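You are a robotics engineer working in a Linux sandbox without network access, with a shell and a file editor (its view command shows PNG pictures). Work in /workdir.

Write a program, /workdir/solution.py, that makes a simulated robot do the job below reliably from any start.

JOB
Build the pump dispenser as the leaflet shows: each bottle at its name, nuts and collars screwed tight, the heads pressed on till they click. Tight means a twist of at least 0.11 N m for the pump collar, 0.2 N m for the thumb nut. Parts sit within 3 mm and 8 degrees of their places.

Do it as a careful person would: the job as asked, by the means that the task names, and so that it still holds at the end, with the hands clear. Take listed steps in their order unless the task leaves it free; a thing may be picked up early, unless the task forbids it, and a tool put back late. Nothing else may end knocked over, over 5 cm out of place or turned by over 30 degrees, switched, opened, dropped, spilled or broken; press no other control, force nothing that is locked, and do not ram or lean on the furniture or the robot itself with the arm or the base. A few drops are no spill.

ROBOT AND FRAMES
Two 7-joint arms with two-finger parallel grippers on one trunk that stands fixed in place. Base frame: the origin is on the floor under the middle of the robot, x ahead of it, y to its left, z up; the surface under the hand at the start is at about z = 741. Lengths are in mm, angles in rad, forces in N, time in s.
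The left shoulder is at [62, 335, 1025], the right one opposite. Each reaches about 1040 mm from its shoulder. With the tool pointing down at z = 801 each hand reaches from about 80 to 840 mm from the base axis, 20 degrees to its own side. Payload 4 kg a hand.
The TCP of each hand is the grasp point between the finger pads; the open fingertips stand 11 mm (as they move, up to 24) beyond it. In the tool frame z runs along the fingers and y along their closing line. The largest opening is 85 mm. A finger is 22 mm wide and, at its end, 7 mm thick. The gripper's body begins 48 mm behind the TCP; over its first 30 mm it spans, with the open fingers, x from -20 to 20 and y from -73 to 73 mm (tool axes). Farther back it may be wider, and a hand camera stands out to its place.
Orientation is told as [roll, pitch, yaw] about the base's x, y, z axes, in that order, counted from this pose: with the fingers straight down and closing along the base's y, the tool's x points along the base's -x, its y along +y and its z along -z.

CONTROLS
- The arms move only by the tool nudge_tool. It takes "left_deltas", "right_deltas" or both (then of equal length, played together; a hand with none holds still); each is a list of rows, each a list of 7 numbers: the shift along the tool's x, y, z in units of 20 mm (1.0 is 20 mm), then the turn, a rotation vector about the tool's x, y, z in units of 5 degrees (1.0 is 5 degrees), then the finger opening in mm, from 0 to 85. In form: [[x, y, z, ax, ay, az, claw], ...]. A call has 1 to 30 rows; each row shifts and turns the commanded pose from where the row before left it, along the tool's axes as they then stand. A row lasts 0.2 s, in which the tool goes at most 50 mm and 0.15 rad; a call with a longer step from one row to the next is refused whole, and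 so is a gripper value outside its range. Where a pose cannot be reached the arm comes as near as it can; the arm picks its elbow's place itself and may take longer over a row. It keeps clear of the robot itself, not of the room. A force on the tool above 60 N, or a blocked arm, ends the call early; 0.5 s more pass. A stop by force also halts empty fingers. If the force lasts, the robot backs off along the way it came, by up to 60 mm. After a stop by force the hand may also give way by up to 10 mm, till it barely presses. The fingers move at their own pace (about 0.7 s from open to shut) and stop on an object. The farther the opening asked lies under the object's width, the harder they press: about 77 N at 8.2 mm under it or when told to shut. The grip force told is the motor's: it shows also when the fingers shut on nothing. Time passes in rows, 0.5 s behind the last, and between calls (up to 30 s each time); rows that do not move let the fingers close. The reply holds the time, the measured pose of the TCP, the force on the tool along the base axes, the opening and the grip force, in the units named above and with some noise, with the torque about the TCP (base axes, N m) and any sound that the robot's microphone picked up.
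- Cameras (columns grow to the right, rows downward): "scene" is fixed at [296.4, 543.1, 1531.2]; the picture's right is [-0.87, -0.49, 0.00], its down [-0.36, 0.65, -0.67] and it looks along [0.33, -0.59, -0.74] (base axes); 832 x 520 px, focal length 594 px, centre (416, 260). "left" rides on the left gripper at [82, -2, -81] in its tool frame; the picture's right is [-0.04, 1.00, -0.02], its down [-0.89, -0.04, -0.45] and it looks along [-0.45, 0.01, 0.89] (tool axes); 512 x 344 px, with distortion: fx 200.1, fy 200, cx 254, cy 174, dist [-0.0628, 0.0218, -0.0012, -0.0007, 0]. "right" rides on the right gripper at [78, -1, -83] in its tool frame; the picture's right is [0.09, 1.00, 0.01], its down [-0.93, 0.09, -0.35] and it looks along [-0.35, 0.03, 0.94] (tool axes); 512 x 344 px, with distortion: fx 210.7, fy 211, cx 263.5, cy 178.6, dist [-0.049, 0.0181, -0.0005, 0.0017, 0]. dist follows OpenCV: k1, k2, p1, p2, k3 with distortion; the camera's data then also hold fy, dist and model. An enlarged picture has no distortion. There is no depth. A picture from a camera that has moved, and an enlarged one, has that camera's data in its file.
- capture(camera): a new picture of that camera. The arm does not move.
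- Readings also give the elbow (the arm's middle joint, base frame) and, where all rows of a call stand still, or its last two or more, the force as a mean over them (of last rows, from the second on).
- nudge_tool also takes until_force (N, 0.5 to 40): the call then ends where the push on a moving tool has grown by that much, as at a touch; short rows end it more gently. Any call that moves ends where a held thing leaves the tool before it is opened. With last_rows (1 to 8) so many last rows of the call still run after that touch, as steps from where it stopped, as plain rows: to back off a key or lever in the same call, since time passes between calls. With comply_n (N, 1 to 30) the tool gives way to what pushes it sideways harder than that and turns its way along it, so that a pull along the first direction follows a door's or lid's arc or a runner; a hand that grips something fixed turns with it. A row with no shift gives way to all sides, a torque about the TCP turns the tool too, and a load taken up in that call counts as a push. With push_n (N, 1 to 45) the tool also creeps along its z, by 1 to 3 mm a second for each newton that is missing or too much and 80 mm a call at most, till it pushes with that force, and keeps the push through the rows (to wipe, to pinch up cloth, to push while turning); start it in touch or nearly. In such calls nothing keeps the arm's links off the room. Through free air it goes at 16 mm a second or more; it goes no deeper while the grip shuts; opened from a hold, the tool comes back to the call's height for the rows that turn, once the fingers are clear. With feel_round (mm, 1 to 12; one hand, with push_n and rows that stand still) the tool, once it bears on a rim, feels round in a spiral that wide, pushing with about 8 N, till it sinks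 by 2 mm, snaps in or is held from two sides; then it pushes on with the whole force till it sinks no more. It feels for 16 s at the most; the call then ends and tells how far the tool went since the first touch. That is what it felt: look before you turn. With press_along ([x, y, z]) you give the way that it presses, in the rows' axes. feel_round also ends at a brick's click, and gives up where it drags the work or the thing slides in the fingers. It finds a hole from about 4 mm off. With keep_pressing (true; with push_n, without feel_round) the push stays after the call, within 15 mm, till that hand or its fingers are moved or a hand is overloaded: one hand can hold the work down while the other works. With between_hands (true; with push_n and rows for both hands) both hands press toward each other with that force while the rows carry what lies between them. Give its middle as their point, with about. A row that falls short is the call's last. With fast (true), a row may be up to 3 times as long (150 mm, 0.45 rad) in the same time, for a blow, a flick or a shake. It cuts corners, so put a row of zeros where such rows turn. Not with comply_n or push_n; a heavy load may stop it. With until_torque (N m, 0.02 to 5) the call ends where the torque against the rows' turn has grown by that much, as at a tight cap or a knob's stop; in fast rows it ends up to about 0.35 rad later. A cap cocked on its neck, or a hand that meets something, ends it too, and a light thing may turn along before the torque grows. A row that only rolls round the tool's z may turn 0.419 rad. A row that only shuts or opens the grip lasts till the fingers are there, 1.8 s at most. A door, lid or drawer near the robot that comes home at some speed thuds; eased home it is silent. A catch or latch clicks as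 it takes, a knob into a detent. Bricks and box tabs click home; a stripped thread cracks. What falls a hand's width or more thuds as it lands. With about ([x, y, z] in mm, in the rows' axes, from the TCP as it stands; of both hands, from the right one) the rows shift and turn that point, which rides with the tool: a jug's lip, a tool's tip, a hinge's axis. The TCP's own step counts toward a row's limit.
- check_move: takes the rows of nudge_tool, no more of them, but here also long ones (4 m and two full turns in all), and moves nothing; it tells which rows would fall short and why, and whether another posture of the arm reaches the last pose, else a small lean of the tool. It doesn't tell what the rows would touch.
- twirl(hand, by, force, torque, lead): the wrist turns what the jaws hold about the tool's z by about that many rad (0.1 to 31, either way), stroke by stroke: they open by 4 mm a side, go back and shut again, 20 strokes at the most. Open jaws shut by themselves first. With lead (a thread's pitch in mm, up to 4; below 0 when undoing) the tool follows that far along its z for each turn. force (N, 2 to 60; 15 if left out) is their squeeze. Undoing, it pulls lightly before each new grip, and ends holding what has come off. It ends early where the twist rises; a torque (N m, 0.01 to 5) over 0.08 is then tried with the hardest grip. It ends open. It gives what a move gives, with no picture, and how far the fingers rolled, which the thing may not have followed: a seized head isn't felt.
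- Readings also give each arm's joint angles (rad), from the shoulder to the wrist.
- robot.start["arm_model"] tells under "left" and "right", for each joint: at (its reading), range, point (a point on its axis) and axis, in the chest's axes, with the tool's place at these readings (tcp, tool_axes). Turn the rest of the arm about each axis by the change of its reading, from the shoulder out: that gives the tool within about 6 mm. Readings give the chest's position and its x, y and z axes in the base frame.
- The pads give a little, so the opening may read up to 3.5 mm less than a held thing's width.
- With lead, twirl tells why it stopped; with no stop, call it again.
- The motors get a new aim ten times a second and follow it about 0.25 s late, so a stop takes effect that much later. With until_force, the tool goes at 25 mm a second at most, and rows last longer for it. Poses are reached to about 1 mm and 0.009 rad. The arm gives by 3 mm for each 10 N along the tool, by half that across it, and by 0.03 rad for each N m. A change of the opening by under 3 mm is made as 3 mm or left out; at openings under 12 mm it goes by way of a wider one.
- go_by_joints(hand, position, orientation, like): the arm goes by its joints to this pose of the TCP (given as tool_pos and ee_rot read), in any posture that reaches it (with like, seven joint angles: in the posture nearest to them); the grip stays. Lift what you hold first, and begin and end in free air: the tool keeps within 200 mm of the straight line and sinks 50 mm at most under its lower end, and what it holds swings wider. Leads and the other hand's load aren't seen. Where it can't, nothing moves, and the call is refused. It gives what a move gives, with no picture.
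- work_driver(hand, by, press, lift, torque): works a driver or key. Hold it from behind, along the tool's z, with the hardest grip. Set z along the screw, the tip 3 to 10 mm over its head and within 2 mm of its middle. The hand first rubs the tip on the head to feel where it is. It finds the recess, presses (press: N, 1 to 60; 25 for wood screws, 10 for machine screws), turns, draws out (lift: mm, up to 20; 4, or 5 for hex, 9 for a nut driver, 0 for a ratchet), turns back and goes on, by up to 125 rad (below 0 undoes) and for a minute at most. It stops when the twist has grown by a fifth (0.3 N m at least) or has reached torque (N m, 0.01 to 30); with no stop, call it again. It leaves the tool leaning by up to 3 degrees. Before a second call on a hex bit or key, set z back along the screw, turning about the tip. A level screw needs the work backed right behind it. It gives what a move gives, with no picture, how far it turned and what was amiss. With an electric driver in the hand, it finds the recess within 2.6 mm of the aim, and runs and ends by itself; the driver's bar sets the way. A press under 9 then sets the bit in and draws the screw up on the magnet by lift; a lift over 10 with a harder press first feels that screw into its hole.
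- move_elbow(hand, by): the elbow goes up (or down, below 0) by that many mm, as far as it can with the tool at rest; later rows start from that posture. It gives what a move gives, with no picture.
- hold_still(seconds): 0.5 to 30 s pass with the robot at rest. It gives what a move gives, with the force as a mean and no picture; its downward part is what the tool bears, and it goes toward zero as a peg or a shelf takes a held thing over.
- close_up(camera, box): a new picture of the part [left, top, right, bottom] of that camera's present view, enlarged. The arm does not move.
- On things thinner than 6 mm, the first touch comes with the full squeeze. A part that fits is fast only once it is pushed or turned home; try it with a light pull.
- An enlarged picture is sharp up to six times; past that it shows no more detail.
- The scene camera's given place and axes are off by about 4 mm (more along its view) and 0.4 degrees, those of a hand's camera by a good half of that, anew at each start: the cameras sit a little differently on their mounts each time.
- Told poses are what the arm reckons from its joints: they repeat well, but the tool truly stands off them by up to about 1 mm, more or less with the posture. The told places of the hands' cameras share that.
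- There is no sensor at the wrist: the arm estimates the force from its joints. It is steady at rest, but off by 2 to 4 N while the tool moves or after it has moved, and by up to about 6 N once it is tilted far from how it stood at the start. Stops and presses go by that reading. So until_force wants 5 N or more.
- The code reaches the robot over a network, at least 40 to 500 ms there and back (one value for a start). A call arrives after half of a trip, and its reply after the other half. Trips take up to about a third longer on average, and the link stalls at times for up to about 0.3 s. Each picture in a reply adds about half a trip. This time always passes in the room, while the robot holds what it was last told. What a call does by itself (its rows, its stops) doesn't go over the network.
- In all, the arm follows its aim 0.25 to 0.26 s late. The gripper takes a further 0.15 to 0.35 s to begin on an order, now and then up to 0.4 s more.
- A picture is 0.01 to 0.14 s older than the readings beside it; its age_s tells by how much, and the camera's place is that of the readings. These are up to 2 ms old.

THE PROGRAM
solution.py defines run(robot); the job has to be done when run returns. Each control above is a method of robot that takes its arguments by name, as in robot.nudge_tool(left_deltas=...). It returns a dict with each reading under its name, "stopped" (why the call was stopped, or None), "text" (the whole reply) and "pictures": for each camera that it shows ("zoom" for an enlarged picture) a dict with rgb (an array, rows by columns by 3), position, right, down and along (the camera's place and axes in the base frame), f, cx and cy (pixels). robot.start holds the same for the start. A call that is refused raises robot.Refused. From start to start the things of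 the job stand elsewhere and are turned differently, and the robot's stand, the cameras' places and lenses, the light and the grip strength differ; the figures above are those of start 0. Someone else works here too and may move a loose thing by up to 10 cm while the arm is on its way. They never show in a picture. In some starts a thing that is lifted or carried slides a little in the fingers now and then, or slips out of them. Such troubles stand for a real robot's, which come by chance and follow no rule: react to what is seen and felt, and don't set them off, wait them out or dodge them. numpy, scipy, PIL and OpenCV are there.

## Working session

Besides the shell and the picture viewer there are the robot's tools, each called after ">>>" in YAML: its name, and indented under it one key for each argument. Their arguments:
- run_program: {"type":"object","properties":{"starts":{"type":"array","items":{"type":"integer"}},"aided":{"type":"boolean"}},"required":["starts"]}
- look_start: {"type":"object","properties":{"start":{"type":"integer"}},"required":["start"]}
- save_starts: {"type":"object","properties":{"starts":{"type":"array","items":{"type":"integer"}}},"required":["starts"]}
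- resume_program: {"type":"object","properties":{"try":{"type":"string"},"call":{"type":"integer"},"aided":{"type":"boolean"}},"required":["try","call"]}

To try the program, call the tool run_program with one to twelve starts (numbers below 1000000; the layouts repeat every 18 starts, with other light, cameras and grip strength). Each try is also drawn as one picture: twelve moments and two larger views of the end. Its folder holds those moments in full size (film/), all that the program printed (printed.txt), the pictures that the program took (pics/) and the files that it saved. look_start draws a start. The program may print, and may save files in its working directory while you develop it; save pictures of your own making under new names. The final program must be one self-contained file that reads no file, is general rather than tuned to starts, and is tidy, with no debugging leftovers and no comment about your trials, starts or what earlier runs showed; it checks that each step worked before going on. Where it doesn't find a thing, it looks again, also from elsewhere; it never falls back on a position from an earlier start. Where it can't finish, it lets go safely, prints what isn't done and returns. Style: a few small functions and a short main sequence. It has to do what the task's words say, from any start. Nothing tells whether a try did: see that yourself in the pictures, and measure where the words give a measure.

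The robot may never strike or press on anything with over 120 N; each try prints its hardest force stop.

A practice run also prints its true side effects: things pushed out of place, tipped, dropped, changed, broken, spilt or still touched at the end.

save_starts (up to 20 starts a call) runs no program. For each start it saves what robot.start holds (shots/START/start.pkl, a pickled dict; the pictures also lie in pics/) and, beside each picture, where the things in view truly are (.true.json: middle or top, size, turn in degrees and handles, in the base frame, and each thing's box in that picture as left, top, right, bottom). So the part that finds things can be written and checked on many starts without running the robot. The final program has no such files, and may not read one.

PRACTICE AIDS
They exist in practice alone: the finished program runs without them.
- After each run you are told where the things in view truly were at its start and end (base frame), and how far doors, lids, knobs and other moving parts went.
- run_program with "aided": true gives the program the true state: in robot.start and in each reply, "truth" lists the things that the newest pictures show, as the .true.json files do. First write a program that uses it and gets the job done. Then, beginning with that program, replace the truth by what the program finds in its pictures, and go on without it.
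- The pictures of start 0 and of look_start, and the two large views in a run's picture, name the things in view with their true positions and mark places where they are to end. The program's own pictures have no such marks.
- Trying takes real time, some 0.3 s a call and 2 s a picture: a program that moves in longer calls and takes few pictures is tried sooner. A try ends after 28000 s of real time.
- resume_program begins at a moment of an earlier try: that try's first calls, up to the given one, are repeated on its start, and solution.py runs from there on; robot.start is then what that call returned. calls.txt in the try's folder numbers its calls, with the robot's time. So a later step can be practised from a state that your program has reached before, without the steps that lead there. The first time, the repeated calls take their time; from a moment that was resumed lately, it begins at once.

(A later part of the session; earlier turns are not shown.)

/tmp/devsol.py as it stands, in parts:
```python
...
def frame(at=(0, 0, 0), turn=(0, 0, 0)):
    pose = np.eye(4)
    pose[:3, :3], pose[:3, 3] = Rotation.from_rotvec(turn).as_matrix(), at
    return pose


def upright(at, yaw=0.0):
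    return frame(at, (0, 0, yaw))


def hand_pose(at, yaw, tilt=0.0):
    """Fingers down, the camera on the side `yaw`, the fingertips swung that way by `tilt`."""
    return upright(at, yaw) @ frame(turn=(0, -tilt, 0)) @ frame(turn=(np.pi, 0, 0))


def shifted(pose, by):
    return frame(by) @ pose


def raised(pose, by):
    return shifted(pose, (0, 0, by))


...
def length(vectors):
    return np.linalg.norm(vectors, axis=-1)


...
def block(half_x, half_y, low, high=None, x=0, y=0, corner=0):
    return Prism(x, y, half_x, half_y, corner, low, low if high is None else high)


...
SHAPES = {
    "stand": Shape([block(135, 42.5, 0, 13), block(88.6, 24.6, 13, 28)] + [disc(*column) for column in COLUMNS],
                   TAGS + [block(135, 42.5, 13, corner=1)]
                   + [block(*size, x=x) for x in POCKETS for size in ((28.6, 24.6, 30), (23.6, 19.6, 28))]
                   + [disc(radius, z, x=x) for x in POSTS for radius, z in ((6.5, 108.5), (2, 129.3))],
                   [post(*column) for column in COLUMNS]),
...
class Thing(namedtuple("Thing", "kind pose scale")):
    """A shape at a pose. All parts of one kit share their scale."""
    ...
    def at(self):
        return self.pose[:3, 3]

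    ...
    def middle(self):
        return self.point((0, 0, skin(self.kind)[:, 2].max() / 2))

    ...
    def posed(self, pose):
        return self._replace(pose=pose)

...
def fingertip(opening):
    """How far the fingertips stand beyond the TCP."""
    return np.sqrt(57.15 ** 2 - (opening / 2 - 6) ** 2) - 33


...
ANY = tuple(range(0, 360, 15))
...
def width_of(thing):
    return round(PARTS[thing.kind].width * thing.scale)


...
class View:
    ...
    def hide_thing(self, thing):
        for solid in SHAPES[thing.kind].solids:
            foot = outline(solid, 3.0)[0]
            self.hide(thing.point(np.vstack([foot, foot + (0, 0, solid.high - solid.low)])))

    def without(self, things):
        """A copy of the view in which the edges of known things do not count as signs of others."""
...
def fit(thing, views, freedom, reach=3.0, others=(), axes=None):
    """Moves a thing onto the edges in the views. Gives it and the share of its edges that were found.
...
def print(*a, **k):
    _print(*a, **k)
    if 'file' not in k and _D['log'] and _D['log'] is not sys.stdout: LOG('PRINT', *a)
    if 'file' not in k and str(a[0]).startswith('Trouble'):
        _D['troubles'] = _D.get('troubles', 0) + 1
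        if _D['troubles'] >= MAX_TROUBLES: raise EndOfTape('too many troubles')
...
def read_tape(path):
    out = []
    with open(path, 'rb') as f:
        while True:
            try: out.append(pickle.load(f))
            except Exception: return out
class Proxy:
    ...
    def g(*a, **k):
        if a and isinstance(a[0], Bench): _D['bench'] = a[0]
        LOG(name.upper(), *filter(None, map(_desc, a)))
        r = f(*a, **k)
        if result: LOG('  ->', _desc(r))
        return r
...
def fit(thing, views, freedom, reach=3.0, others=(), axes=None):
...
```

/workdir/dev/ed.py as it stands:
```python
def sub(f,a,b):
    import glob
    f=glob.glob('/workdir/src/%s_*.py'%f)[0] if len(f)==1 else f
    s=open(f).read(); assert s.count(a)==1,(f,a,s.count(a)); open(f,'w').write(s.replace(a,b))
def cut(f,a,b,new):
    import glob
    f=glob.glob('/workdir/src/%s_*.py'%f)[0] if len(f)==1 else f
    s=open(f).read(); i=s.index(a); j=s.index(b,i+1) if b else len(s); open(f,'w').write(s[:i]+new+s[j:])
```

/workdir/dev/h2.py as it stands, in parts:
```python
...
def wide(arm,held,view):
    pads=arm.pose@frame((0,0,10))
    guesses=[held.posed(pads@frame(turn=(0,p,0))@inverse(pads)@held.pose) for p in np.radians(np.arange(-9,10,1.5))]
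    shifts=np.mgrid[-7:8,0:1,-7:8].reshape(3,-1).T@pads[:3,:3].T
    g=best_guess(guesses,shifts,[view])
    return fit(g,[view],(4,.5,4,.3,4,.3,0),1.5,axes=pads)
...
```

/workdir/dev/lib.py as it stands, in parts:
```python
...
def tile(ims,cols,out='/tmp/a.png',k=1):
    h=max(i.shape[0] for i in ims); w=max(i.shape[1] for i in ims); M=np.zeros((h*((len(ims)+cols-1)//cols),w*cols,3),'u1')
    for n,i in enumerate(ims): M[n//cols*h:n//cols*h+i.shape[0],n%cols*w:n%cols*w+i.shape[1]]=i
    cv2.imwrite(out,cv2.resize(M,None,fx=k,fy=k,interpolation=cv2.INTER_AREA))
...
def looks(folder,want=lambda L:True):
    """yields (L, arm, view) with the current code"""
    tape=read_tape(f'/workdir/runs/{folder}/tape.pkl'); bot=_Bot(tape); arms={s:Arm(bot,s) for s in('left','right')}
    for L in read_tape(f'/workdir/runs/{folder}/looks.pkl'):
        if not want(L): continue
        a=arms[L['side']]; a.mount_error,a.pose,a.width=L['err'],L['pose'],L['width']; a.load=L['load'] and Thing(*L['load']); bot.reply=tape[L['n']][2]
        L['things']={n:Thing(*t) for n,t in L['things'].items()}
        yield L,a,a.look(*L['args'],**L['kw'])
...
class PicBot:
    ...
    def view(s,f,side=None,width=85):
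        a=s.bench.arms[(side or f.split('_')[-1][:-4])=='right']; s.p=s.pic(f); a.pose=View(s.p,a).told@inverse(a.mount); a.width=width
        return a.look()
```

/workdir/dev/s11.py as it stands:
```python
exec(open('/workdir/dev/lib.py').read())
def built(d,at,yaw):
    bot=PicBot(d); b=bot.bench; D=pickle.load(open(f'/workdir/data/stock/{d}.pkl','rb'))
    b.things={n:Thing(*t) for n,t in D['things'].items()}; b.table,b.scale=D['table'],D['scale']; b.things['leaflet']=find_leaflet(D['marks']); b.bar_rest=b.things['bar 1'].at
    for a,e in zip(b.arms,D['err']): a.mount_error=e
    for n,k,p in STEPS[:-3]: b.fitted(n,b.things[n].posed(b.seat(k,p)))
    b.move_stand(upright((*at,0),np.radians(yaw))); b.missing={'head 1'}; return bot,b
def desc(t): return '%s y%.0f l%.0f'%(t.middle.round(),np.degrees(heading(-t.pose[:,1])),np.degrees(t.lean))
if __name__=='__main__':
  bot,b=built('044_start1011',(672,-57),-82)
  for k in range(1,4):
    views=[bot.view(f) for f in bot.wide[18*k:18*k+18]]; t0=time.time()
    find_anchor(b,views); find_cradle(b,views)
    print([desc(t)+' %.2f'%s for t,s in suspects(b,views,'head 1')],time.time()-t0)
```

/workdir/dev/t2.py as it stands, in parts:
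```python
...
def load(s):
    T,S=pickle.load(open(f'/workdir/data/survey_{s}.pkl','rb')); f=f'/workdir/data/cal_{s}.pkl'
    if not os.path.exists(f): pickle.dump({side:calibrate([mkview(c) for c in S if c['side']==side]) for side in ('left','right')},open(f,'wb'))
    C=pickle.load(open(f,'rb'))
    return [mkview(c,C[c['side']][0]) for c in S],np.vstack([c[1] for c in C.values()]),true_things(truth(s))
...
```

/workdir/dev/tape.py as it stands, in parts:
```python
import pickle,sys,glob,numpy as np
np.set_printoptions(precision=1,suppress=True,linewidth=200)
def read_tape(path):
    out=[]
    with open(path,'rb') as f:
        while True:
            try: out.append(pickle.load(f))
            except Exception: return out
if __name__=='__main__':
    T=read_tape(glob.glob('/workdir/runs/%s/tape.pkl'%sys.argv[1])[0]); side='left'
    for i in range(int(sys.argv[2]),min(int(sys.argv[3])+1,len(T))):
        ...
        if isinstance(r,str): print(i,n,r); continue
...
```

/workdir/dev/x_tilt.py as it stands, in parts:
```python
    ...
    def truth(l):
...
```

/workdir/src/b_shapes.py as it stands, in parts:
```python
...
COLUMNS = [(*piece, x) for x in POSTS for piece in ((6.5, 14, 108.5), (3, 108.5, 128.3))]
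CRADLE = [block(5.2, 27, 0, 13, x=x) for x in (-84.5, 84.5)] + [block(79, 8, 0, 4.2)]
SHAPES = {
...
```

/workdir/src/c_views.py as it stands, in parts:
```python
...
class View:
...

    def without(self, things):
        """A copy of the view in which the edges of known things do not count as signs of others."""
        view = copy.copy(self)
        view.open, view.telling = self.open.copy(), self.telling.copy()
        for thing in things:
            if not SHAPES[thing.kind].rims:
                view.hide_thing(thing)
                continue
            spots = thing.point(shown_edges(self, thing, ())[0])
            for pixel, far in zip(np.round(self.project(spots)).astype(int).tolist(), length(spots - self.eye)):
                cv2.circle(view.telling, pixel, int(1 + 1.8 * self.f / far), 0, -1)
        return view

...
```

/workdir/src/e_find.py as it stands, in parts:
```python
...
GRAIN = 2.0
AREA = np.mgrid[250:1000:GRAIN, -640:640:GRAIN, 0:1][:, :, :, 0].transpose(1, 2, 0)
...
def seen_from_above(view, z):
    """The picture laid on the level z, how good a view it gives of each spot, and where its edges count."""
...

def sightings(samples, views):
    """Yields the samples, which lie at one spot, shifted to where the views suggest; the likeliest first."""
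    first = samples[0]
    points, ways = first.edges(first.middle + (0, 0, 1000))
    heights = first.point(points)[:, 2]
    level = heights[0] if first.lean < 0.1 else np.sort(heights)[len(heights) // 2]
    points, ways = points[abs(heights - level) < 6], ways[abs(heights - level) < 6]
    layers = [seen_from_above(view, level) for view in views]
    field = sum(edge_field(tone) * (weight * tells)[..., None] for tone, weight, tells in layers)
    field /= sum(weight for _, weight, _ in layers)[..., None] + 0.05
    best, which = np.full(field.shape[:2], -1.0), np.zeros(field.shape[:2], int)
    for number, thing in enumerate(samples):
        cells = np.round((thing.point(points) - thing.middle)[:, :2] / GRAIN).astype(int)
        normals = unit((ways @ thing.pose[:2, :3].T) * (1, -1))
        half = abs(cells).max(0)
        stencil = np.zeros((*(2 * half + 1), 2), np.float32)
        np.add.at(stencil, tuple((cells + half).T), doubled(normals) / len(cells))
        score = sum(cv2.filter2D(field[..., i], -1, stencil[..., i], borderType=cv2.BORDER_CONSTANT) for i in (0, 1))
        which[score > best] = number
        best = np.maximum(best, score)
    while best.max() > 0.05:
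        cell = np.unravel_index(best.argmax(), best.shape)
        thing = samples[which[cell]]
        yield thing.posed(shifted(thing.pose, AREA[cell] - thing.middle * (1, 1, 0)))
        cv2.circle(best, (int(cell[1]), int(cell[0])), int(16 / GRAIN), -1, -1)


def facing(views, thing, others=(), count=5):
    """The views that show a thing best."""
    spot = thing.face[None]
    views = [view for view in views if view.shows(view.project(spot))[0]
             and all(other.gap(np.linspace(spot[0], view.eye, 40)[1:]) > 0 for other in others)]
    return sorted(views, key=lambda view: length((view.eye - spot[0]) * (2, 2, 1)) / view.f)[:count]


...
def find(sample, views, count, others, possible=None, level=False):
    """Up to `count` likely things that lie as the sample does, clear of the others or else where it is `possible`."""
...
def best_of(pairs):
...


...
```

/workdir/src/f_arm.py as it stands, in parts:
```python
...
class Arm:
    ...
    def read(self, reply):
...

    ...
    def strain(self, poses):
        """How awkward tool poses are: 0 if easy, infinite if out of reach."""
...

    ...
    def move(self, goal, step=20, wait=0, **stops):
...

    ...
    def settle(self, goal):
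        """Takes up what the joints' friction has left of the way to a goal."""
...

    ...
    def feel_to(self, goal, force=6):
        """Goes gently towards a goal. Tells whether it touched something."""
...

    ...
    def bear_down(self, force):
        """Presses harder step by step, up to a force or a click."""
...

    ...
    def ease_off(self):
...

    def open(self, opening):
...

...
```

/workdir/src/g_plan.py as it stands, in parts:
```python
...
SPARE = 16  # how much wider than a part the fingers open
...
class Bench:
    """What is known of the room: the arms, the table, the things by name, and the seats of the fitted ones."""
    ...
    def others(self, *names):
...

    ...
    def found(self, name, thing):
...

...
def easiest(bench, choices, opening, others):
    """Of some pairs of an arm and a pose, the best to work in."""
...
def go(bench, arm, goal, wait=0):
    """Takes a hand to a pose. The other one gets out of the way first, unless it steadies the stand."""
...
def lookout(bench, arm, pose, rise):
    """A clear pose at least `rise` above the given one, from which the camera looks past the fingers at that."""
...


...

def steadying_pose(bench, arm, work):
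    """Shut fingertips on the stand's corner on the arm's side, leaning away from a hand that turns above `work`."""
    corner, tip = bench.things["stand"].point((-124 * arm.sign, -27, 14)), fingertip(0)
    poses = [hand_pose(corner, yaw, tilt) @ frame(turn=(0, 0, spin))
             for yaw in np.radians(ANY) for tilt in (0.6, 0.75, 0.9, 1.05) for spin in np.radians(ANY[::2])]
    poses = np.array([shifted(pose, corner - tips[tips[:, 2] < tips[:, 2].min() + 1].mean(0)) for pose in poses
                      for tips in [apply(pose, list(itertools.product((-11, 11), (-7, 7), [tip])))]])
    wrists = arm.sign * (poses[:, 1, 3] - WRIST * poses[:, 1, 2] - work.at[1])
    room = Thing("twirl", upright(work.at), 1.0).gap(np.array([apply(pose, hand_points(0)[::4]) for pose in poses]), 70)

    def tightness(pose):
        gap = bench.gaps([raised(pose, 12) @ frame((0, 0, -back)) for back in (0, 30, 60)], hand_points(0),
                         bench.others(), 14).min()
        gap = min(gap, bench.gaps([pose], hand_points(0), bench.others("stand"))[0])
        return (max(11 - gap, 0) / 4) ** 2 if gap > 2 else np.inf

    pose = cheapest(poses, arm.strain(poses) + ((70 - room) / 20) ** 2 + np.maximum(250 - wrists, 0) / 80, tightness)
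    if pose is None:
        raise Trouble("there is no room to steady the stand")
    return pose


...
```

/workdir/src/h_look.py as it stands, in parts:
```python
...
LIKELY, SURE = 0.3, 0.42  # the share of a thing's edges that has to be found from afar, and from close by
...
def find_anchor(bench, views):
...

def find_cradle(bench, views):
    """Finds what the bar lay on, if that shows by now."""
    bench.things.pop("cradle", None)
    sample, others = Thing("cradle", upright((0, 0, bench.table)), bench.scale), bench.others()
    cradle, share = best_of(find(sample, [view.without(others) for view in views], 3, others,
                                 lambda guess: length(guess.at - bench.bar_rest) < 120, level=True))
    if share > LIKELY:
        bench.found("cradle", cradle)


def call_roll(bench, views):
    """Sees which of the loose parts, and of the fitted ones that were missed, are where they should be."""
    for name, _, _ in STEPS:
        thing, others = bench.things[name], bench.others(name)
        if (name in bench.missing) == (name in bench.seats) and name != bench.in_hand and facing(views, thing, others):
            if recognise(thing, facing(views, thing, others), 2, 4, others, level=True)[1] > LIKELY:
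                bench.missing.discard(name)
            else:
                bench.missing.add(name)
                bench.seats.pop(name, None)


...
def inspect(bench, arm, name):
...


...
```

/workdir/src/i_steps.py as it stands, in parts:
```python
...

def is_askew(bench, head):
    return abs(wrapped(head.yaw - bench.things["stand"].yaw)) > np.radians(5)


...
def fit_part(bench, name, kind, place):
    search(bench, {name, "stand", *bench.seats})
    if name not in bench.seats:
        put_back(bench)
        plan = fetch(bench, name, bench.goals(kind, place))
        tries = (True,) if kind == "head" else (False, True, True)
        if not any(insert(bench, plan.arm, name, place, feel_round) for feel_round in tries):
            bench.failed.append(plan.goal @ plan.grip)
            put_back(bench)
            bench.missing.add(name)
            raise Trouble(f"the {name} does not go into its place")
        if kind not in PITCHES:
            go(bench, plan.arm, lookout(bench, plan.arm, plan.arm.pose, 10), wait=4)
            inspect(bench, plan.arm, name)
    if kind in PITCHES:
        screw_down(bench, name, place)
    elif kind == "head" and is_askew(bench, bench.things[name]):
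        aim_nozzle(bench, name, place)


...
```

```bash
cd /workdir && python3 - <<'EOF'
exec(open('dev/ed.py').read())
sub('g','''def steadying_pose(bench, arm, work):''','''def pressing_pose(bench, name):
    """An arm and its pose with the shut fingertips just over a fitted part, as upright as the reach allows."""
    over = bench.things[name].face + (0, 0, 8)
    for tilt in np.arange(0, 0.3, 0.03):
        poses = [hand_pose(over, yaw, tilt) @ frame((0, 0, -fingertip(0))) for yaw in np.radians(ANY)]
        if any(np.isfinite(arm.strain(np.array(poses))).any() for arm in bench.arms):
            break
    return easiest(bench, list(itertools.product(bench.arms, poses)), 0, bench.others(name))


def steadying_pose(bench, arm, work):''')
sub('i','''def is_askew(bench, head):''','''def level_head(bench, name):
    """Presses the shut fingertips flat on a fitted head, which may have clicked on aslant, and looks at it."""
    arm, over = pressing_pose(bench, name)
    arm.claw = 0
    go(bench, arm, over, wait=3)
    arm.settle(over)
    arm.feel_to(raised(over, -14))
    arm.bear_down(8)
    arm.ease_off()
    arm.move(over, 8)
    arm.open(width_of(bench.things[name]) + SPARE)
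    go(bench, arm, lookout(bench, arm, over, 20), wait=4)
    return inspect(bench, arm, name)


def is_askew(bench, head):''')
sub('i','''    elif kind == "head" and is_askew(bench, bench.things[name]):''','''    elif kind == "head" and is_askew(bench, level_head(bench, name)):''')
EOF
python3 dev/s11.py; ls runs/044_start1011/pics | wc -l; cat runs/044_start1011/printed.txt; cat runs/044_start1003/printed.txt runs/044_start1006/printed.txt
```

```text
['[628.  28. 738.] y-2 l8 0.27', '[662.   9. 904.] y132 l7 0.13', '[ 685. -104.  913.] y-134 l0 0.09'] 71.11693787574768
['[ 305. -132.  748.] y-30 l97 0.36', '[628.  30. 744.] y14 l0 0.17', '[673.  17. 913.] y-158 l0 0.15', '[ 700. -131.  913.] y-132 l0 0.13', '[676. -49. 913.] y-161 l0 0.12'] 53.22223877906799
['[628.  27. 741.] y1 l5 0.24', '[728. -39. 744.] y-81 l91 0.23', '[729. -43. 761.] y-78 l88 0.19', '[670.  12. 913.] y-144 l0 0.18', '[728. -36. 746.] y100 l90 0.17', '[725. -25. 758.] y101 l88 0.16', '[675. -52. 913.] y144 l0 0.11', '[ 706. -113.  913.] y-149 l180 0.09'] 78.47485280036926
508
Trouble: the head is no longer held
Trouble: not to be seen: head 1
Trouble: not to be seen: head 1
Trouble: not to be seen: head 1
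Trouble: the head 1 is not where it was
Trouble: the head 1 is not where it was
Trouble: the head 1 lay where no hand could take it
Not done: head 1, head 2, head 3
Trouble: the head is no longer held
The dispenser is built.
Trouble: the head is no longer held
The dispenser is built.
```

```bash
cd /workdir && cat > dev/s12.py <<'EOF'
__name__='x'; exec(open('/workdir/dev/s11.py').read())
bot,b=built('044_start1011',(672,-57),-82)
views=[bot.view(f) for f in bot.wide[18:36]]
find_anchor(b,views); find_cradle(b,views)
def hidden(view,things):
    v=copy.copy(view); v.open=view.open.copy()
    for t in things: v.hide_thing(t)
    return v
L=[seen_from_above(hidden(v,b.others()),b.table+6) for v in views]
W=sum(w for _,w,_ in L); M=sum(t*w[...,None] for t,w,_ in L)/(W[...,None]+1e-6)
im=np.clip(M**2,0,255); im=(255*(im/255)**.75).astype('u1')[::-1,::-1,::-1]
cv2.imwrite('/tmp/a.png',cv2.resize(im,None,fx=2,fy=2))
tile([v.rgb[:,:,::-1] for v in views],6,'/tmp/b.png',.55)
EOF
python3 dev/s12.py
```

```text
(no output)
```

View /tmp/a.png

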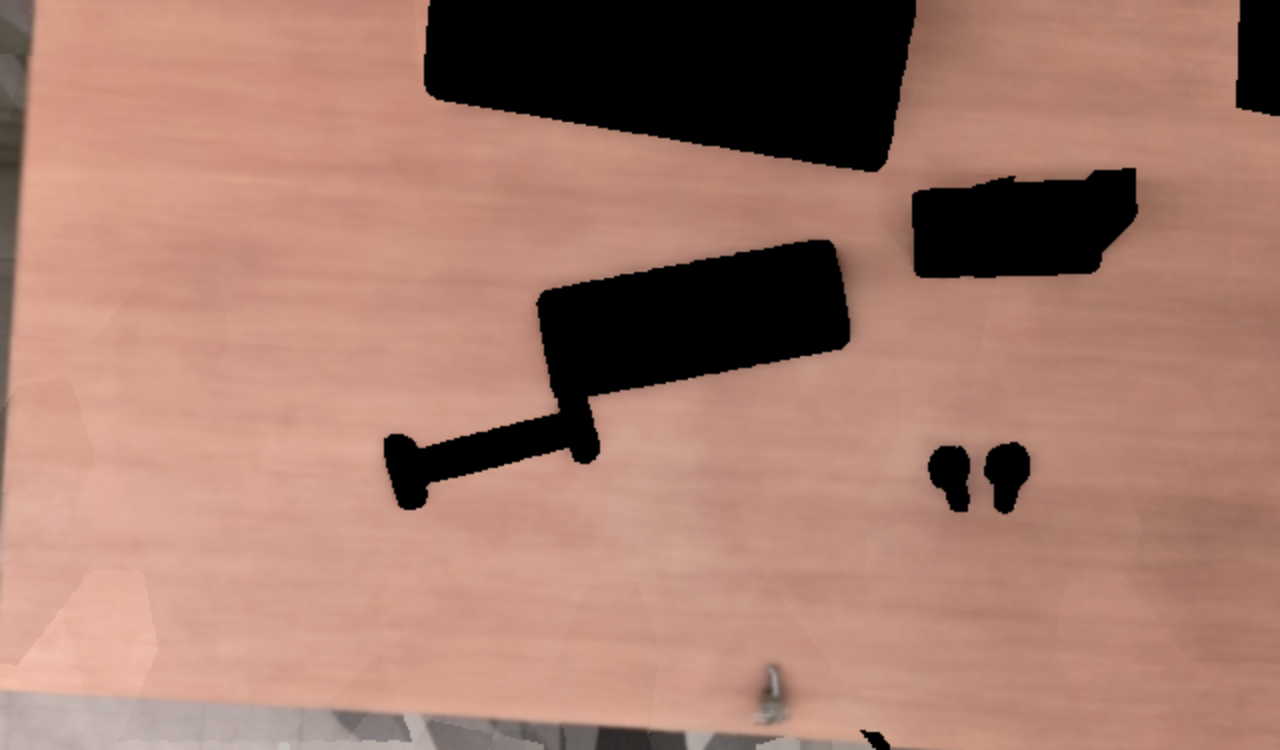

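```bash
cd /workdir && python3 - <<'EOF'
exec(open('dev/ed.py').read())
sub('c','''    def without(self, things):
        """A copy of the view in which the edges of known things do not count as signs of others."""''','''    def without(self, things, wholly=False):
        """A copy of the view in which known things, or only their edges, do not count as signs of others."""''')
sub('c','''            if not SHAPES[thing.kind].rims:''','''            if wholly or not SHAPES[thing.kind].rims:''')
sub('e','''def facing(views, thing, others=(), count=5):''','''def strays(views, z, others, count):
    """The spots on the level z where something other than the known things stands out most against the table."""
    layers = [seen_from_above(view.without(others, wholly=True), z)[:2] for view in views]
    layers = [(tone / np.median(tone[weight > weight.max() / 2], 0) - 1, weight[..., None]) for tone, weight in layers]
    tint = sum(tint * weight for tint, weight in layers) / (sum(weight for _, weight in layers) + 0.1)
    around = cv2.medianBlur(np.clip(128 + 200 * tint, 0, 255).astype(np.uint8), 55) / 200 - 0.64
    odd = cv2.GaussianBlur(length(tint - around), (0, 0), 3) - cv2.blur(length(around), (15, 15))
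    return [spot + (0, 0, z) for spot, _ in itertools.islice(peaks(odd, 0.03, 50), count)]


def facing(views, thing, others=(), count=5):''')
sub('e','''def sightings(samples, views):''','''def peaks(scores, least, apart):
    """Yields the spots and cells of the area that score best, the best first."""
    while scores.max() > least:
        cell = np.unravel_index(scores.argmax(), scores.shape)
        yield AREA[cell], cell
        cv2.circle(scores, (int(cell[1]), int(cell[0])), int(apart / GRAIN), -1, -1)


def sightings(samples, views):''')
cut('e','''    while best.max() > 0.05:''','''

def strays(''','''    for spot, cell in peaks(best, 0.05, 16):
        thing = samples[which[cell]]
        yield thing.posed(shifted(thing.pose, spot - thing.middle * (1, 1, 0)))
''')
EOF
cat > dev/s13.py <<'EOF'
__name__='x'; exec(open('/workdir/dev/s11.py').read())
_p=peaks; S=[]
def peaks(s,least,apart):
    if apart==50: S.append(s.copy())
    return _p(s,least,apart)
def show(label,views,z,others,true):
    t0=time.time(); r=strays(views,z,others,4); s=S[-1]
    cell=lambda p:tuple(np.round((p[:2]-AREA[0,0,:2])/GRAIN).astype(int))
    print(label,true,'|',' '.join('%s%s %.2f'%('*' if any(length(p[:2]-np.array(t[:2]))<t[3] for t in true) else '',p[:2].astype(int),s[cell(p)]) for p in r),'%.0fs'%(time.time()-t0),flush=True)
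    IM.append(cv2.cvtColor(np.clip(s*1000+40,0,255).astype('u1')[::-1,::-1].copy(),cv2.COLOR_GRAY2BGR))
IM=[]
bot,b=built('044_start1011',(672,-57),-82)
for k in range(1,4):
    views=[bot.view(f) for f in bot.wide[18*k:18*k+18]]
    find_anchor(b,views); find_cradle(b,views); show('1011',views,b.table+8,b.others(),[(305,-132,0,30)])
import re
for d in '032_start6 032_start9 037_start12 037_start15 037_start3 039_start30 039_start43 040_start47 042_start55 043_start58 046_start1006 046_start1008'.split():
    log=open(f'/workdir/runs/{d}/log.txt').read().split('\n'); Ls=read_tape(f'/workdir/runs/{d}/looks.pkl'); done=set()
    for l in log:
        if 'TRACK_DOWN' not in l: continue
        n=int(l.split()[0]); name=' '.join(l.split()[3:5]); wide=[L['n'] for L in Ls if not L['args'] and L['n']<=n][-18:]
        if wide[-1] in done: continue
        done.add(wide[-1]); X=list(looks(d,lambda L:L['n'] in wide)); L=X[-1][0]; views=[v for _,_,v in X]
        b.things,b.missing,b.seats,b.table=L['things'],L['missing'],L['seats'],L['table']; b.scale=b.things['stand'].scale
        b.bar_rest=[x for x in Ls if 'bar 1' in x['things']][0]['things']['bar 1'][1][:3,3]
        find_anchor(b,views); find_cradle(b,views); T={(t['name'],*t['centre']):t for x in X for t in x[0]['truth']}
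        true=[(*t['centre'][:2],t['tilt'],max(t['size'])/2+15) for t in T.values() if not any(length(o.middle[:2]-t['centre'][:2])<16 for o in b.others()) and 'rack' not in t['name']]
        show(d+' '+name,views,b.table+8,b.others(),true[:3])
tile(IM,5,k=.5)
EOF
python3 dev/s13.py
```

```text
1011 [(305, -132, 0, 30)] | *[ 306 -130] 0.42 [ 250 -102] 0.30 [264 -30] 0.26 [280 286] 0.25 0s
1011 [(305, -132, 0, 30)] | [252 -38] 0.69 *[ 308 -130] 0.41 [270 184] 0.27 [ 728 -206] 0.24 0s
1011 [(305, -132, 0, 30)] | [250 -50] 0.68 *[ 306 -132] 0.43 [274 178] 0.25 [ 728 -208] 0.22 0s
032_start6 pump 1 [(790.0, -296.0, 0, 82.0)] | [ 250 -152] 0.36 *[ 826 -360] 0.33 *[ 808 -240] 0.27 [ 692 -230] 0.25 0s
032_start6 pump 2 [(586.0, -51.0, 94, 82.0), (954.0, -33.0, 0, 237.0)] | *[568 -38] 0.38 [ 250 -146] 0.35 [268  32] 0.30 [272 188] 0.30 0s
032_start6 pump 3 [(756.0, -395.0, 0, 82.0)] | [266 170] 0.31 *[ 818 -384] 0.28 [ 808 -242] 0.27 [ 250 -174] 0.26 0s
032_start6 collar 1 [(465.0, -169.0, 90, 32.5), (954.0, -33.0, 0, 237.0)] | *[ 472 -170] 1.02 [270 156] 0.33 [ 742 -446] 0.31 [ 808 -242] 0.27 0s
032_start6 collar 2 [(516.0, -72.0, 90, 32.5), (954.0, -33.0, 0, 237.0)] | *[522 -78] 1.11 [270 166] 0.32 [ 744 -446] 0.30 [ 250 -160] 0.28 0s
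032_start6 collar 3 [(648.0, -459.0, 0, 32.5)] | *[ 648 -462] 0.89 [ 250 -154] 0.35 [ 824 -368] 0.29 [ 694 -226] 0.25 0s
032_start6 head 1 [(516.0, -35.0, 180, 40.5)] | [ 250 -146] 0.35 *[522 -62] 0.34 [272 192] 0.29 [ 808 -240] 0.27 0s
032_start6 head 2 [(628.0, -263.0, 180, 40.5)] | *[ 626 -268] 0.36 [ 250 -152] 0.33 [272 178] 0.31 [ 698 -226] 0.26 0s
032_start6 head 3 [(583.0, -234.0, 180, 40.5), (694.0, -210.0, 12, 40.5)] | *[ 692 -234] 0.41 *[ 584 -236] 0.40 [268 174] 0.30 [ 250 -170] 0.27 0s
032_start9 pump 1 [(712.0, -326.0, 0, 79.5)] | [532 226] 0.48 [ 944 -360] 0.24 *[ 700 -278] 0.21 [678 124] 0.20 0s
032_start9 pump 1 [(797.0, 85.0, 85, 79.5)] | [540  24] 0.48 *[792  40] 0.39 *[790 110] 0.25 [ 698 -198] 0.21 0s
032_start9 pump 2 [] | [514  24] 0.49 [ 698 -200] 0.18 [564  28] 0.17 [774  46] 0.16 0s
032_start9 pump 2 [(757.0, -151.0, 85, 79.5)] | [514  24] 0.50 *[ 768 -166] 0.33 *[ 732 -124] 0.26 [776  42] 0.20 0s
032_start9 pump 3 [(757.0, -151.0, 85, 79.5), (775.0, -264.0, 85, 79.5)] | [540  24] 0.49 *[ 764 -278] 0.40 [968 638] 0.34 *[ 768 -168] 0.30 0s
037_start12 head 3 [(731.0, -164.0, 0, 38.5)] | [506 332] 0.39 [ 250 -166] 0.28 [766 108] 0.26 *[ 734 -170] 0.23 0s
037_start12 head 3 [(743.0, -175.0, 180, 38.5)] | *[ 744 -188] 0.33 [540 332] 0.32 [ 250 -152] 0.31 [766 108] 0.26 0s
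037_start15 collar 3 [(693.0, -236.0, 0, 30.5)] | *[ 694 -236] 0.98 [560 150] 0.73 [450  18] 0.70 [486  62] 0.53 0s
037_start15 head 2 [] | [560 148] 0.74 [450  18] 0.70 [508  86] 0.53 [290 196] 0.31 0s
037_start15 head 2 [] | [560 148] 0.73 [452  16] 0.72 [510  90] 0.56 [290 198] 0.47 0s
037_start15 head 2 [] | [560 148] 0.73 [450  18] 0.70 [508  88] 0.57 [ 678 -142] 0.29 0s
037_start15 head 2 [] | [560 148] 0.73 [450  18] 0.71 [502  80] 0.57 [288 166] 0.48 0s
037_start3 head 1 [(511.0, -70.0, 0, 40.0)] | [278 296] 0.50 *[510 -78] 0.46 [276 210] 0.46 [ 250 -104] 0.37 0s
039_start30 nut 2 [(492.0, -20.0, 0, 28.5)] | *[496 -24] 0.47 [ 250 -160] 0.35 [534 336] 0.31 [ 898 -178] 0.30 0s
039_start43 nut 2 [(487.0, -289.0, 0, 28.0)] | *[ 488 -292] 0.49 [250 -32] 0.28 [272 292] 0.21 [ 802 -396] 0.20 0s
040_start47 nut 1 [(571.0, 295.0, 0, 29.5)] | *[574 286] 0.56 [ 686 -114] 0.27 [ 786 -346] 0.25 [736  40] 0.21 0s
042_start55 head 2 [(468.0, -204.0, 0, 37.0)] | [250 190] 0.31 *[ 486 -216] 0.27 [510  42] 0.26 [586 224] 0.23 0s
043_start58 nut 1 [(661.0, 160.0, 0, 29.5)] | *[664 158] 0.45 [250  36] 0.33 [250 -20] 0.31 [266 194] 0.31 0s
046_start1006 nut 1 [(385.0, -138.0, 0, 28.5), (948.0, -81.0, 0, 225.0)] | *[ 394 -142] 0.57 [250  68] 0.42 [266 226] 0.39 [250  16] 0.33 0s
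046_start1008 bottle 3 [(711.0, 256.0, 0, 77.0)] | [520 100] 0.56 [252 202] 0.42 [250 -10] 0.37 [ 814 -384] 0.29 0s
046_start1008 collar 3 [(607.0, -343.0, 0, 32.0)] | *[ 606 -346] 0.86 [250 -24] 0.55 [ 814 -388] 0.30 [250 180] 0.30 0s
```

View /tmp/a.png

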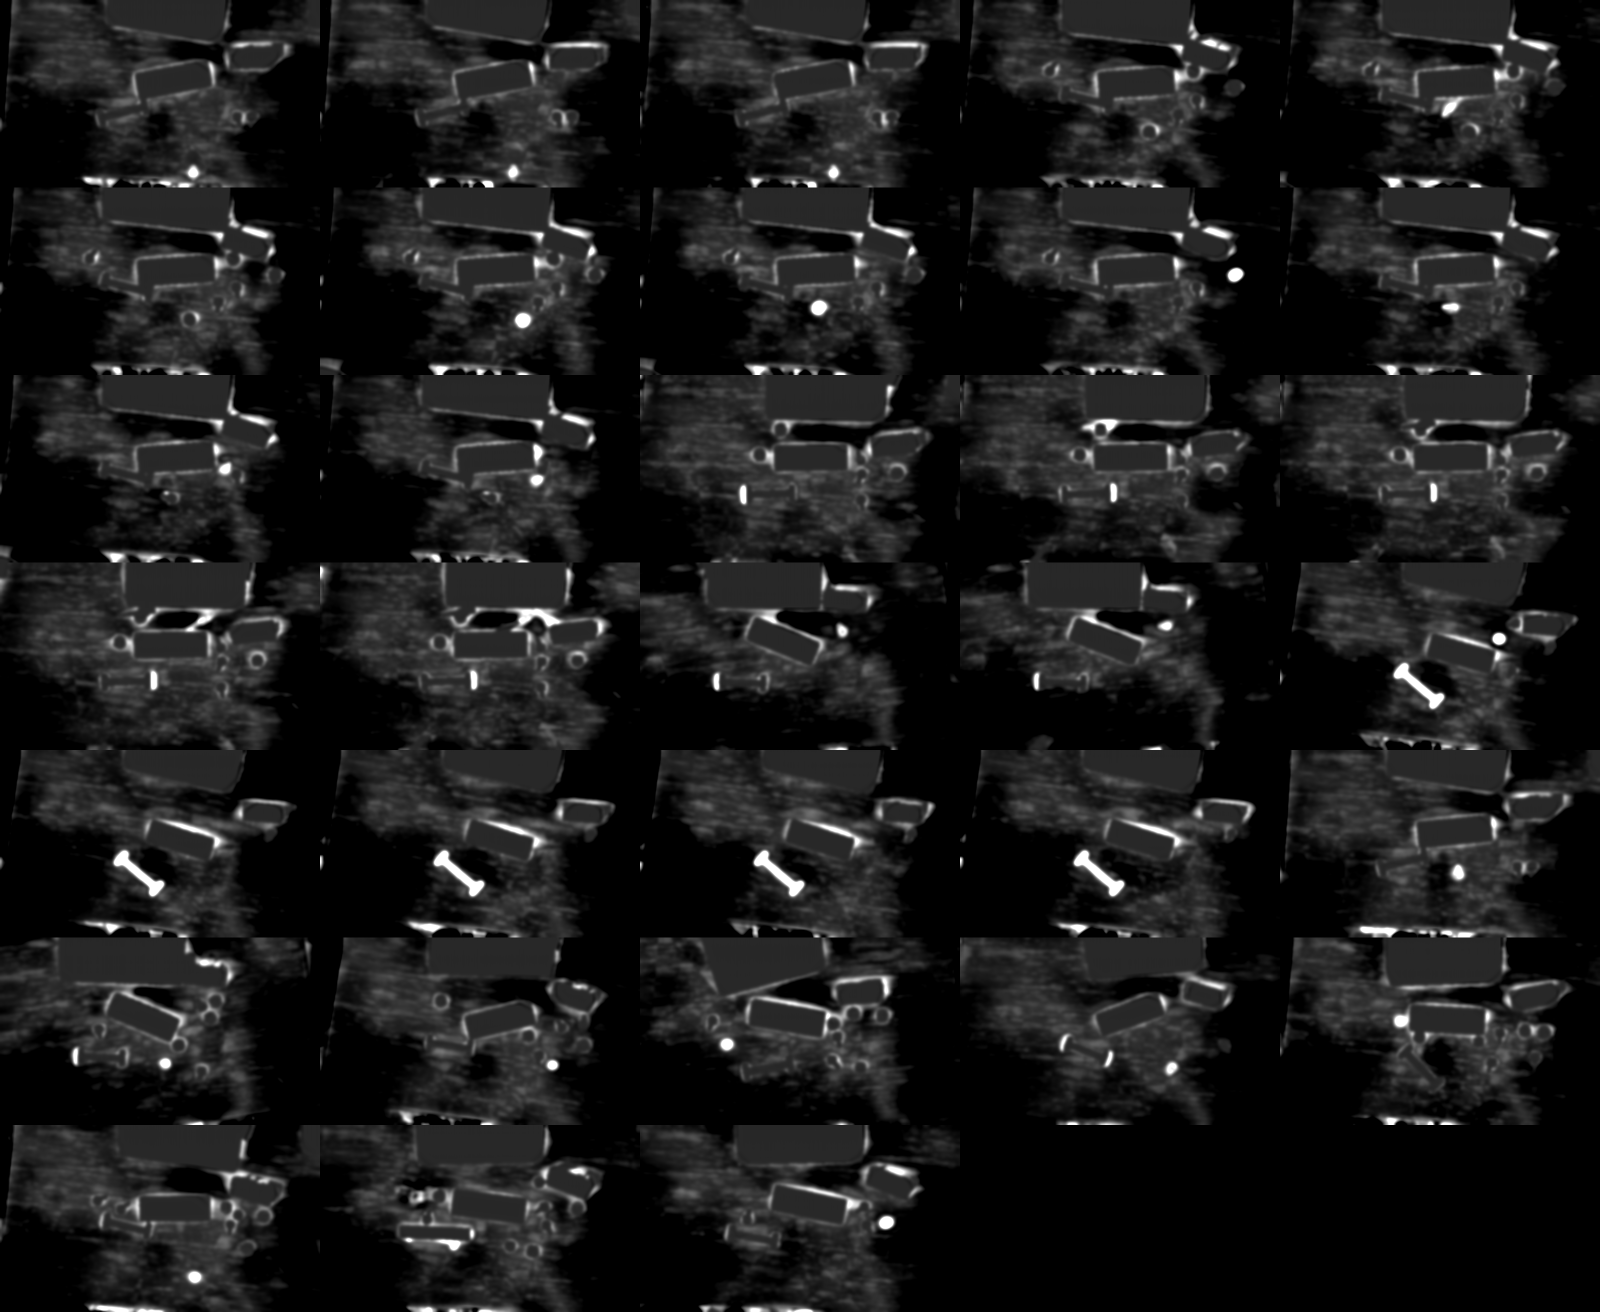

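```bash
cd /workdir && cat > dev/cases.py <<'EOF'
exec(open('/workdir/dev/lib.py').read())
def cases(folders):
    """yields (folder, name, bench, views, true strays) for each search in dev runs"""
    for d in folders.split():
        log=open(f'/workdir/runs/{d}/log.txt').read().split('\n'); Ls=read_tape(f'/workdir/runs/{d}/looks.pkl'); done=set()
        for l in log:
            if 'TRACK_DOWN' not in l: continue
            n=int(l.split()[0]); name=' '.join(l.split()[3:5]); wide=[L['n'] for L in Ls if not L['args'] and L['n']<=n][-18:]
            if wide[-1] in done: continue
            done.add(wide[-1]); X=list(looks(d,lambda L:L['n'] in wide)); L=X[-1][0]; views=[v for _,_,v in X]; b=Bench(X[0][1].robot)
            b.things,b.missing,b.seats,b.table=L['things'],L['missing'],L['seats'],L['table']; b.scale=b.things['stand'].scale
            b.bar_rest=[x for x in Ls if 'bar 1' in x['things'] and 'bar 1' not in x['missing']][0]['things']['bar 1'][1][:3,3]
            find_anchor(b,views); find_cradle(b,views); T={(t['name'],*t['centre']):t for x in X for t in x[0]['truth']}
            true=[t for t in T.values() if not any(length(o.middle[:2]-t['centre'][:2])<16 for o in b.others()) and max(t['size'])<300 and 'rack' not in t['name']]
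            b.n=n; yield d,name,b,views,true
EOF
cat > /tmp/c.py <<'EOF'
exec(open('/workdir/dev/cases.py').read())
for f in '032_start6 032_start9 037_start12 037_start15 037_start3 039_start30 039_start43 040_start47 042_start55 043_start58 046_start1006'.split():
    d,name,b,views,true=next(cases(f)); c=b.things.get('cradle'); o=b.others('cradle')
    r=[]
    for k in (.93,.97,1,1.03,1.065,1.1):
        s=Thing("cradle", upright((0, 0, b.table)), k); r+=find(s,[v.without(o) for v in views],2,o,lambda g:length(g.at-b.bar_rest)<200,level=True)
    c2,s=best_of(r); c3,s3=fit(c2,facing(views,c2),(4,4,0,0,0,3,3),3,o)
    print(d,'k %.3f'%b.scale,c and c.at,'best %.3f %.2f -> %.3f %.2f'%(c2.scale,s,c3.scale,s3),c3.at,b.bar_rest,flush=True)
EOF
python3 /tmp/c.py; python3 -c "
import json,glob
for f in sorted(glob.glob('/workdir/shots/*/pics/*scene.true.json'))[:12]:
    T=json.load(open(f)); T=T if isinstance(T,list) else T['things']
    print(f.split('/')[3],[(t['name'],t['size']) for t in T if not any(k in t['name'] for k in ('bottle','head','collar','nut','dip','locking'))])
"
```

```text
032_start6 k 1.075 [601.  131.2 731.9] best 1.030 0.81 -> 1.031 0.81 [601.9 135.  731.9] [606.1 153.6 743.8]
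032_start9 k 1.033 [523.2 117.7 747. ] best 1.100 0.65 -> 1.122 0.70 [522.8 125.2 747. ] [523.  125.8 759.6]
037_start12 k 0.983 [517.9 229.4 730.4] best 1.065 0.72 -> 1.065 0.72 [518.3 236.8 730.4] [503.5 249.4 739.8]
037_start15 k 0.925 None best 1.100 0.74 -> 1.106 0.77 [505.   84.5 739.5] [504.1  85.  752.4]
037_start3 k 1.058 [549.8 146.6 736.3] best 1.030 0.73 -> 1.035 0.75 [549.3 148.8 736.3] [531.8 167.8 748.4]
039_start30 k 0.984 [519.1 232.8 730.9] best 1.065 0.77 -> 1.065 0.77 [519.5 239.8 730.9] [503.4 250.1 741.2]
039_start43 k 0.962 [566.8 121.  733.4] best 0.970 0.75 -> 0.972 0.74 [566.8 120.5 733.4] [545.1 137.4 745. ]
040_start47 k 1.059 [476.5 127.  736.6] best 1.030 0.71 -> 1.024 0.72 [475.9 129.6 736.6] [479.1 104.1 747.4]
042_start55 k 0.927 [544.1 134.6 744.1] best 1.030 0.71 -> 1.043 0.71 [545.1 134.5 744.1] [546.1 163.7 751.8]
043_start58 k 1.063 [475.9  75.2 746.9] best 1.100 0.68 -> 1.079 0.74 [474.9  74.2 746.9] [473.8  74.5 759.1]
046_start1006 k 1.001 [593.3 131.5 739.7] best 1.030 0.66 -> 1.040 0.71 [594.2 134.8 739.7] [594.  135.3 752.6]
0 [('dispenser stand', [279.0, 88.0, 134.0])]
1 [('dispenser stand', [250.0, 79.0, 120.0])]
10 [('dispenser stand', [254.0, 80.0, 122.0])]
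1000 [('dispenser stand', [254.0, 80.0, 122.0])]
1001 [('dispenser stand', [287.0, 90.0, 137.0])]
1002 [('dispenser stand', [265.0, 83.0, 127.0])]
1003 [('dispenser stand', [259.0, 81.0, 124.0])]
1004 [('dispenser stand', [254.0, 80.0, 122.0])]
1005 [('dispenser stand', [250.0, 79.0, 120.0])]
1006 [('dispenser stand', [282.0, 89.0, 135.0])]
1007 [('dispenser stand', [252.0, 79.0, 120.0])]
1008 [('dispenser stand', [279.0, 88.0, 134.0])]
```

```bash
cd /workdir && cat > /tmp/c.py <<'EOF'
exec(open('/workdir/dev/lib.py').read())
for n in list(range(24))+list(range(1000,1012)):
    T=truth(n); k=[t for t in T if 'stand' in t['name']][0]; tb=k['centre'][2]-k['size'][2]/2; k=k['size'][0]/270; P=sorted([t['centre'] for t in T if 'dip' in t['name']],key=lambda c:c[1]); B=[t for t in T if 'locking' in t['name']]
    print(n,n%18,'%.3f'%k,'pitch/k %.1f'%(length(np.subtract(P[0],P[-1]))/2/k),'z %.1f'%((P[0][2]-tb)/k), 'bar foot %.1f'%(B[0]['centre'][2]-4*k-tb) if B else '',end=' | ')
EOF
python3 /tmp/c.py
```

```text
0 0 1.033 pitch/k 47.8 z 74.5 bar foot 10.9 | 1 1 0.926 pitch/k 48.4 z 74.5 bar foot 8.3 | 2 2 1.070 pitch/k 48.3 z 73.8 bar foot 6.7 | 3 3 1.059 pitch/k 48.2 z 75.1 bar foot 11.3 | 4 4 1.063 pitch/k 47.8 z 74.8 bar foot 13.2 | 5 5 1.011 pitch/k 48.2 z 74.7 bar foot 12.5 | 6 6 1.070 pitch/k 47.9 z 75.2 bar foot 12.2 | 7 7 0.959 pitch/k 48.0 z 75.1 bar foot 9.2 | 8 8 0.963 pitch/k 48.0 z 75.3 bar foot 12.6 | 9 9 1.033 pitch/k 48.3 z 74.0 bar foot 10.4 | 10 10 0.941 pitch/k 47.9 z 74.4 bar foot 7.2 | 11 11 1.063 pitch/k 47.6 z 74.8 bar foot 11.2 | 12 12 0.981 pitch/k 48.1 z 73.9 bar foot 7.6 | 13 13 0.959 pitch/k 48.1 z 74.0 bar foot 12.2 | 14 14 0.941 pitch/k 47.7 z 74.4 bar foot 12.2 | 15 15 0.926 pitch/k 47.7 z 74.5 bar foot 12.3 | 16 16 1.044 pitch/k 48.3 z 75.2 bar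 foot 12.3 | 17 17 0.933 pitch/k 48.2 z 73.9 bar foot 12.3 | 18 0 1.033 pitch/k 47.8 z 74.5 bar foot 10.9 | 19 1 0.926 pitch/k 48.4 z 74.5 bar foot 8.3 | 20 2 1.070 pitch/k 48.3 z 73.8 bar foot 6.7 | 21 3 1.059 pitch/k 48.2 z 75.1 bar foot 11.3 | 22 4 1.063 pitch/k 47.8 z 74.8 bar foot 13.2 | 23 5 1.011 pitch/k 48.2 z 74.7 bar foot 12.5 | 1000 10 0.941 pitch/k 47.9 z 74.4 bar foot 7.2 | 1001 11 1.063 pitch/k 47.6 z 74.8 bar foot 11.2 | 1002 12 0.981 pitch/k 48.1 z 73.9 bar foot 7.6 | 1003 13 0.959 pitch/k 48.1 z 74.0 bar foot 12.2 | 1004 14 0.941 pitch/k 47.7 z 74.4 bar foot 12.2 | 1005 15 0.926 pitch/k 47.7 z 74.5 bar foot 12.3 | 1006 16 1.044 pitch/k 48.3 z 75.2 bar foot 12.3 | 1007 17 0.933 pitch/k 48.2 z 73.9 bar foot 12.3 | 1008 0 1.033 pitch/k 47.8 z 74.5 bar foot 10.9 | 1009 1 0.926 pitch/k 48.4 z 74.5 bar foot 8.3 | 1010 2 1.070 pitch/k 48.3 z 73.8 bar foot 6.7 | 1011 3 1.059 pitch/k 48.2 z 75.1 bar foot 11.3 | 
```

```bash
cd /workdir && python3 - <<'EOF'
exec(open('dev/ed.py').read())
cut('h','def find_cradle(','def call_roll(','''def find_cradle(bench, views):
    """Finds what the bar lay on, if that shows by now. Its size and height are not those of the kit."""
    bench.things.pop("cradle", None)
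    others, seen = bench.others(), []
    views = [view.without(others) for view in views]
    for scale in (0.93, 1, 1.07):
        seen += find(Thing("cradle", upright((0, 0, bench.table)), scale), views, 2, others,
                     lambda guess: length(guess.at - bench.bar_rest) < 120, level=True)
    cradle, share = best_of(seen)
    if share > LIKELY:
        bench.found("cradle", fit(cradle, facing(views, cradle), (4, 4, 3, 0, 0, 3, 3), 3, others)[0])


''')
sub('b','CRADLE = [block(5.2, 27, 0, 13, x=x) for x in (-84.5, 84.5)] + [block(79, 8, 0, 4.2)]','CRADLE = [block(5.5, 28.4, 0, 12, x=x) for x in (-88.7, 88.7)] + [block(83, 8.4, 0, 4.2)]')
EOF
cat > /tmp/c.py <<'EOF'
exec(open('/workdir/dev/cases.py').read())
__name__='x'; exec(open('/workdir/dev/s11.py').read())
def maps(views,z,others):
    layers=[seen_from_above(v.without(others,wholly=True),z)[:2] for v in views]
    layers=[(t/np.median(t[w>w.max()/2],0)-1,w) for t,w in layers]; W=sum(w for _,w in layers)
    def grad(t): return np.sqrt(sum((cv2.Sobel(t,cv2.CV_32F,*o,scale=1/8)**2).sum(2) for o in((1,0),(0,1))))
    return dict(W=W,tint=sum(t*w[...,None] for t,w in layers),grad=sum(grad(t)*w for t,w in layers))
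out=[]; first={}
bot,b=built('044_start1011',(672,-57),-82); D=pickle.load(open('/workdir/data/stock/044_start1011.pkl','rb'))
m0=maps([bot.view(f) for f in bot.wide[:18]],b.table+8,[Thing(*t) for n,t in D['things'].items() if n!='leaflet']+[b.things['leaflet']])
for k in range(1,4):
    views=[bot.view(f) for f in bot.wide[18*k:18*k+18]]
    find_anchor(b,views); find_cradle(b,views); out.append(('1011 head',m0,maps(views,b.table+8,b.others()),[dict(centre=(305,-132,0),size=[40])]))
for d,name,b,views,true in cases('032_start6 032_start9 037_start12 037_start15 037_start3 039_start30 039_start43 040_start47 042_start55 043_start58 046_start1006 046_start1008'):
    if not true: continue
    if d not in first:
        Ls=read_tape(f'/workdir/runs/{d}/looks.pkl'); L=[x for x in Ls if 'rack' in x['things']][0]; wide=[x['n'] for x in Ls if x['n']<L['n']][-18:]
        vs=[v for _,_,v in looks(d,lambda L:L['n'] in wide)]
        for v in vs: v.pose=v.told@[x for x in Ls if x['side']==v.arm.side][-1]['err']
        first[d]=maps(vs,b.table+8,[Thing(*t) for n,t in L['things'].items() if n not in L['missing']])
    c=b.things.get('cradle'); print(d,name,c and (c.scale,c.at[2]-b.table),flush=True)
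    out.append((d+' '+name,first[d],maps(views,b.table+8,b.others()),true))
pickle.dump(out,open('/workdir/data/stray.pkl','wb'))
EOF
python3 /tmp/c.py
```

```text
032_start6 pump 1 (np.float64(0.9327504296461151), np.float64(-0.6322083041959559))
032_start6 pump 2 (np.float64(0.9902380320813521), np.float64(-1.2817393174117342))
032_start6 pump 3 (np.float64(0.9926052972315632), np.float64(-1.6099293641544818))
032_start6 collar 1 (np.float64(0.9216055667379138), np.float64(0.715243623577976))
032_start6 collar 2 (np.float64(0.9892988192412491), np.float64(-1.1093793472174411))
032_start6 collar 3 (np.float64(0.9319185046276243), np.float64(-0.48326733469889405))
032_start6 head 1 (np.float64(0.9921761837627616), np.float64(-1.943031461320743))
032_start6 head 2 (np.float64(0.9331372037361797), np.float64(-0.7068691054811325))
032_start6 head 3 (np.float64(0.9176211018077933), np.float64(1.8351890593121425))
032_start9 pump 1 (np.float64(1.0759431648468611), np.float64(-1.9576546476267822))
032_start9 pump 1 (np.float64(1.0748818181966344), np.float64(-1.5924724865478765))
032_start9 pump 2 (np.float64(1.073732997074958), np.float64(-2.16148853595098))
032_start9 pump 3 (np.float64(1.072317338830245), np.float64(-2.0359765659134155))
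037_start12 head 3 (np.float64(1.032873408332897), np.float64(-2.691850851015488))
037_start12 head 3 (np.float64(1.032765906682293), np.float64(-2.1168661306195418))
037_start15 collar 3 (np.float64(1.0625218838290722), np.float64(-2.1873952914652364))
037_start3 head 1 (np.float64(0.9996206614846378), np.float64(-2.4585878472429386))
039_start30 nut 2 (np.float64(1.0327945280589725), np.float64(-1.970743902090021))
039_start43 nut 2 (np.float64(0.9286826060037149), np.float64(0.43157491435101747))
040_start47 nut 1 (np.float64(0.9920785709298069), np.float64(-2.748839063826722))
042_start55 head 2 (np.float64(1.0069339982313563), np.float64(-2.5727698088668376))
043_start58 nut 1 (np.float64(1.077422302161125), np.float64(-0.6707625742634491))
046_start1006 nut 1 (np.float64(1.0041236092973687), np.float64(-2.5501149914180132))
046_start1008 bottle 3 None
046_start1008 collar 3 (np.float64(1.091411402858818), np.float64(-1.4270576955998422))
```

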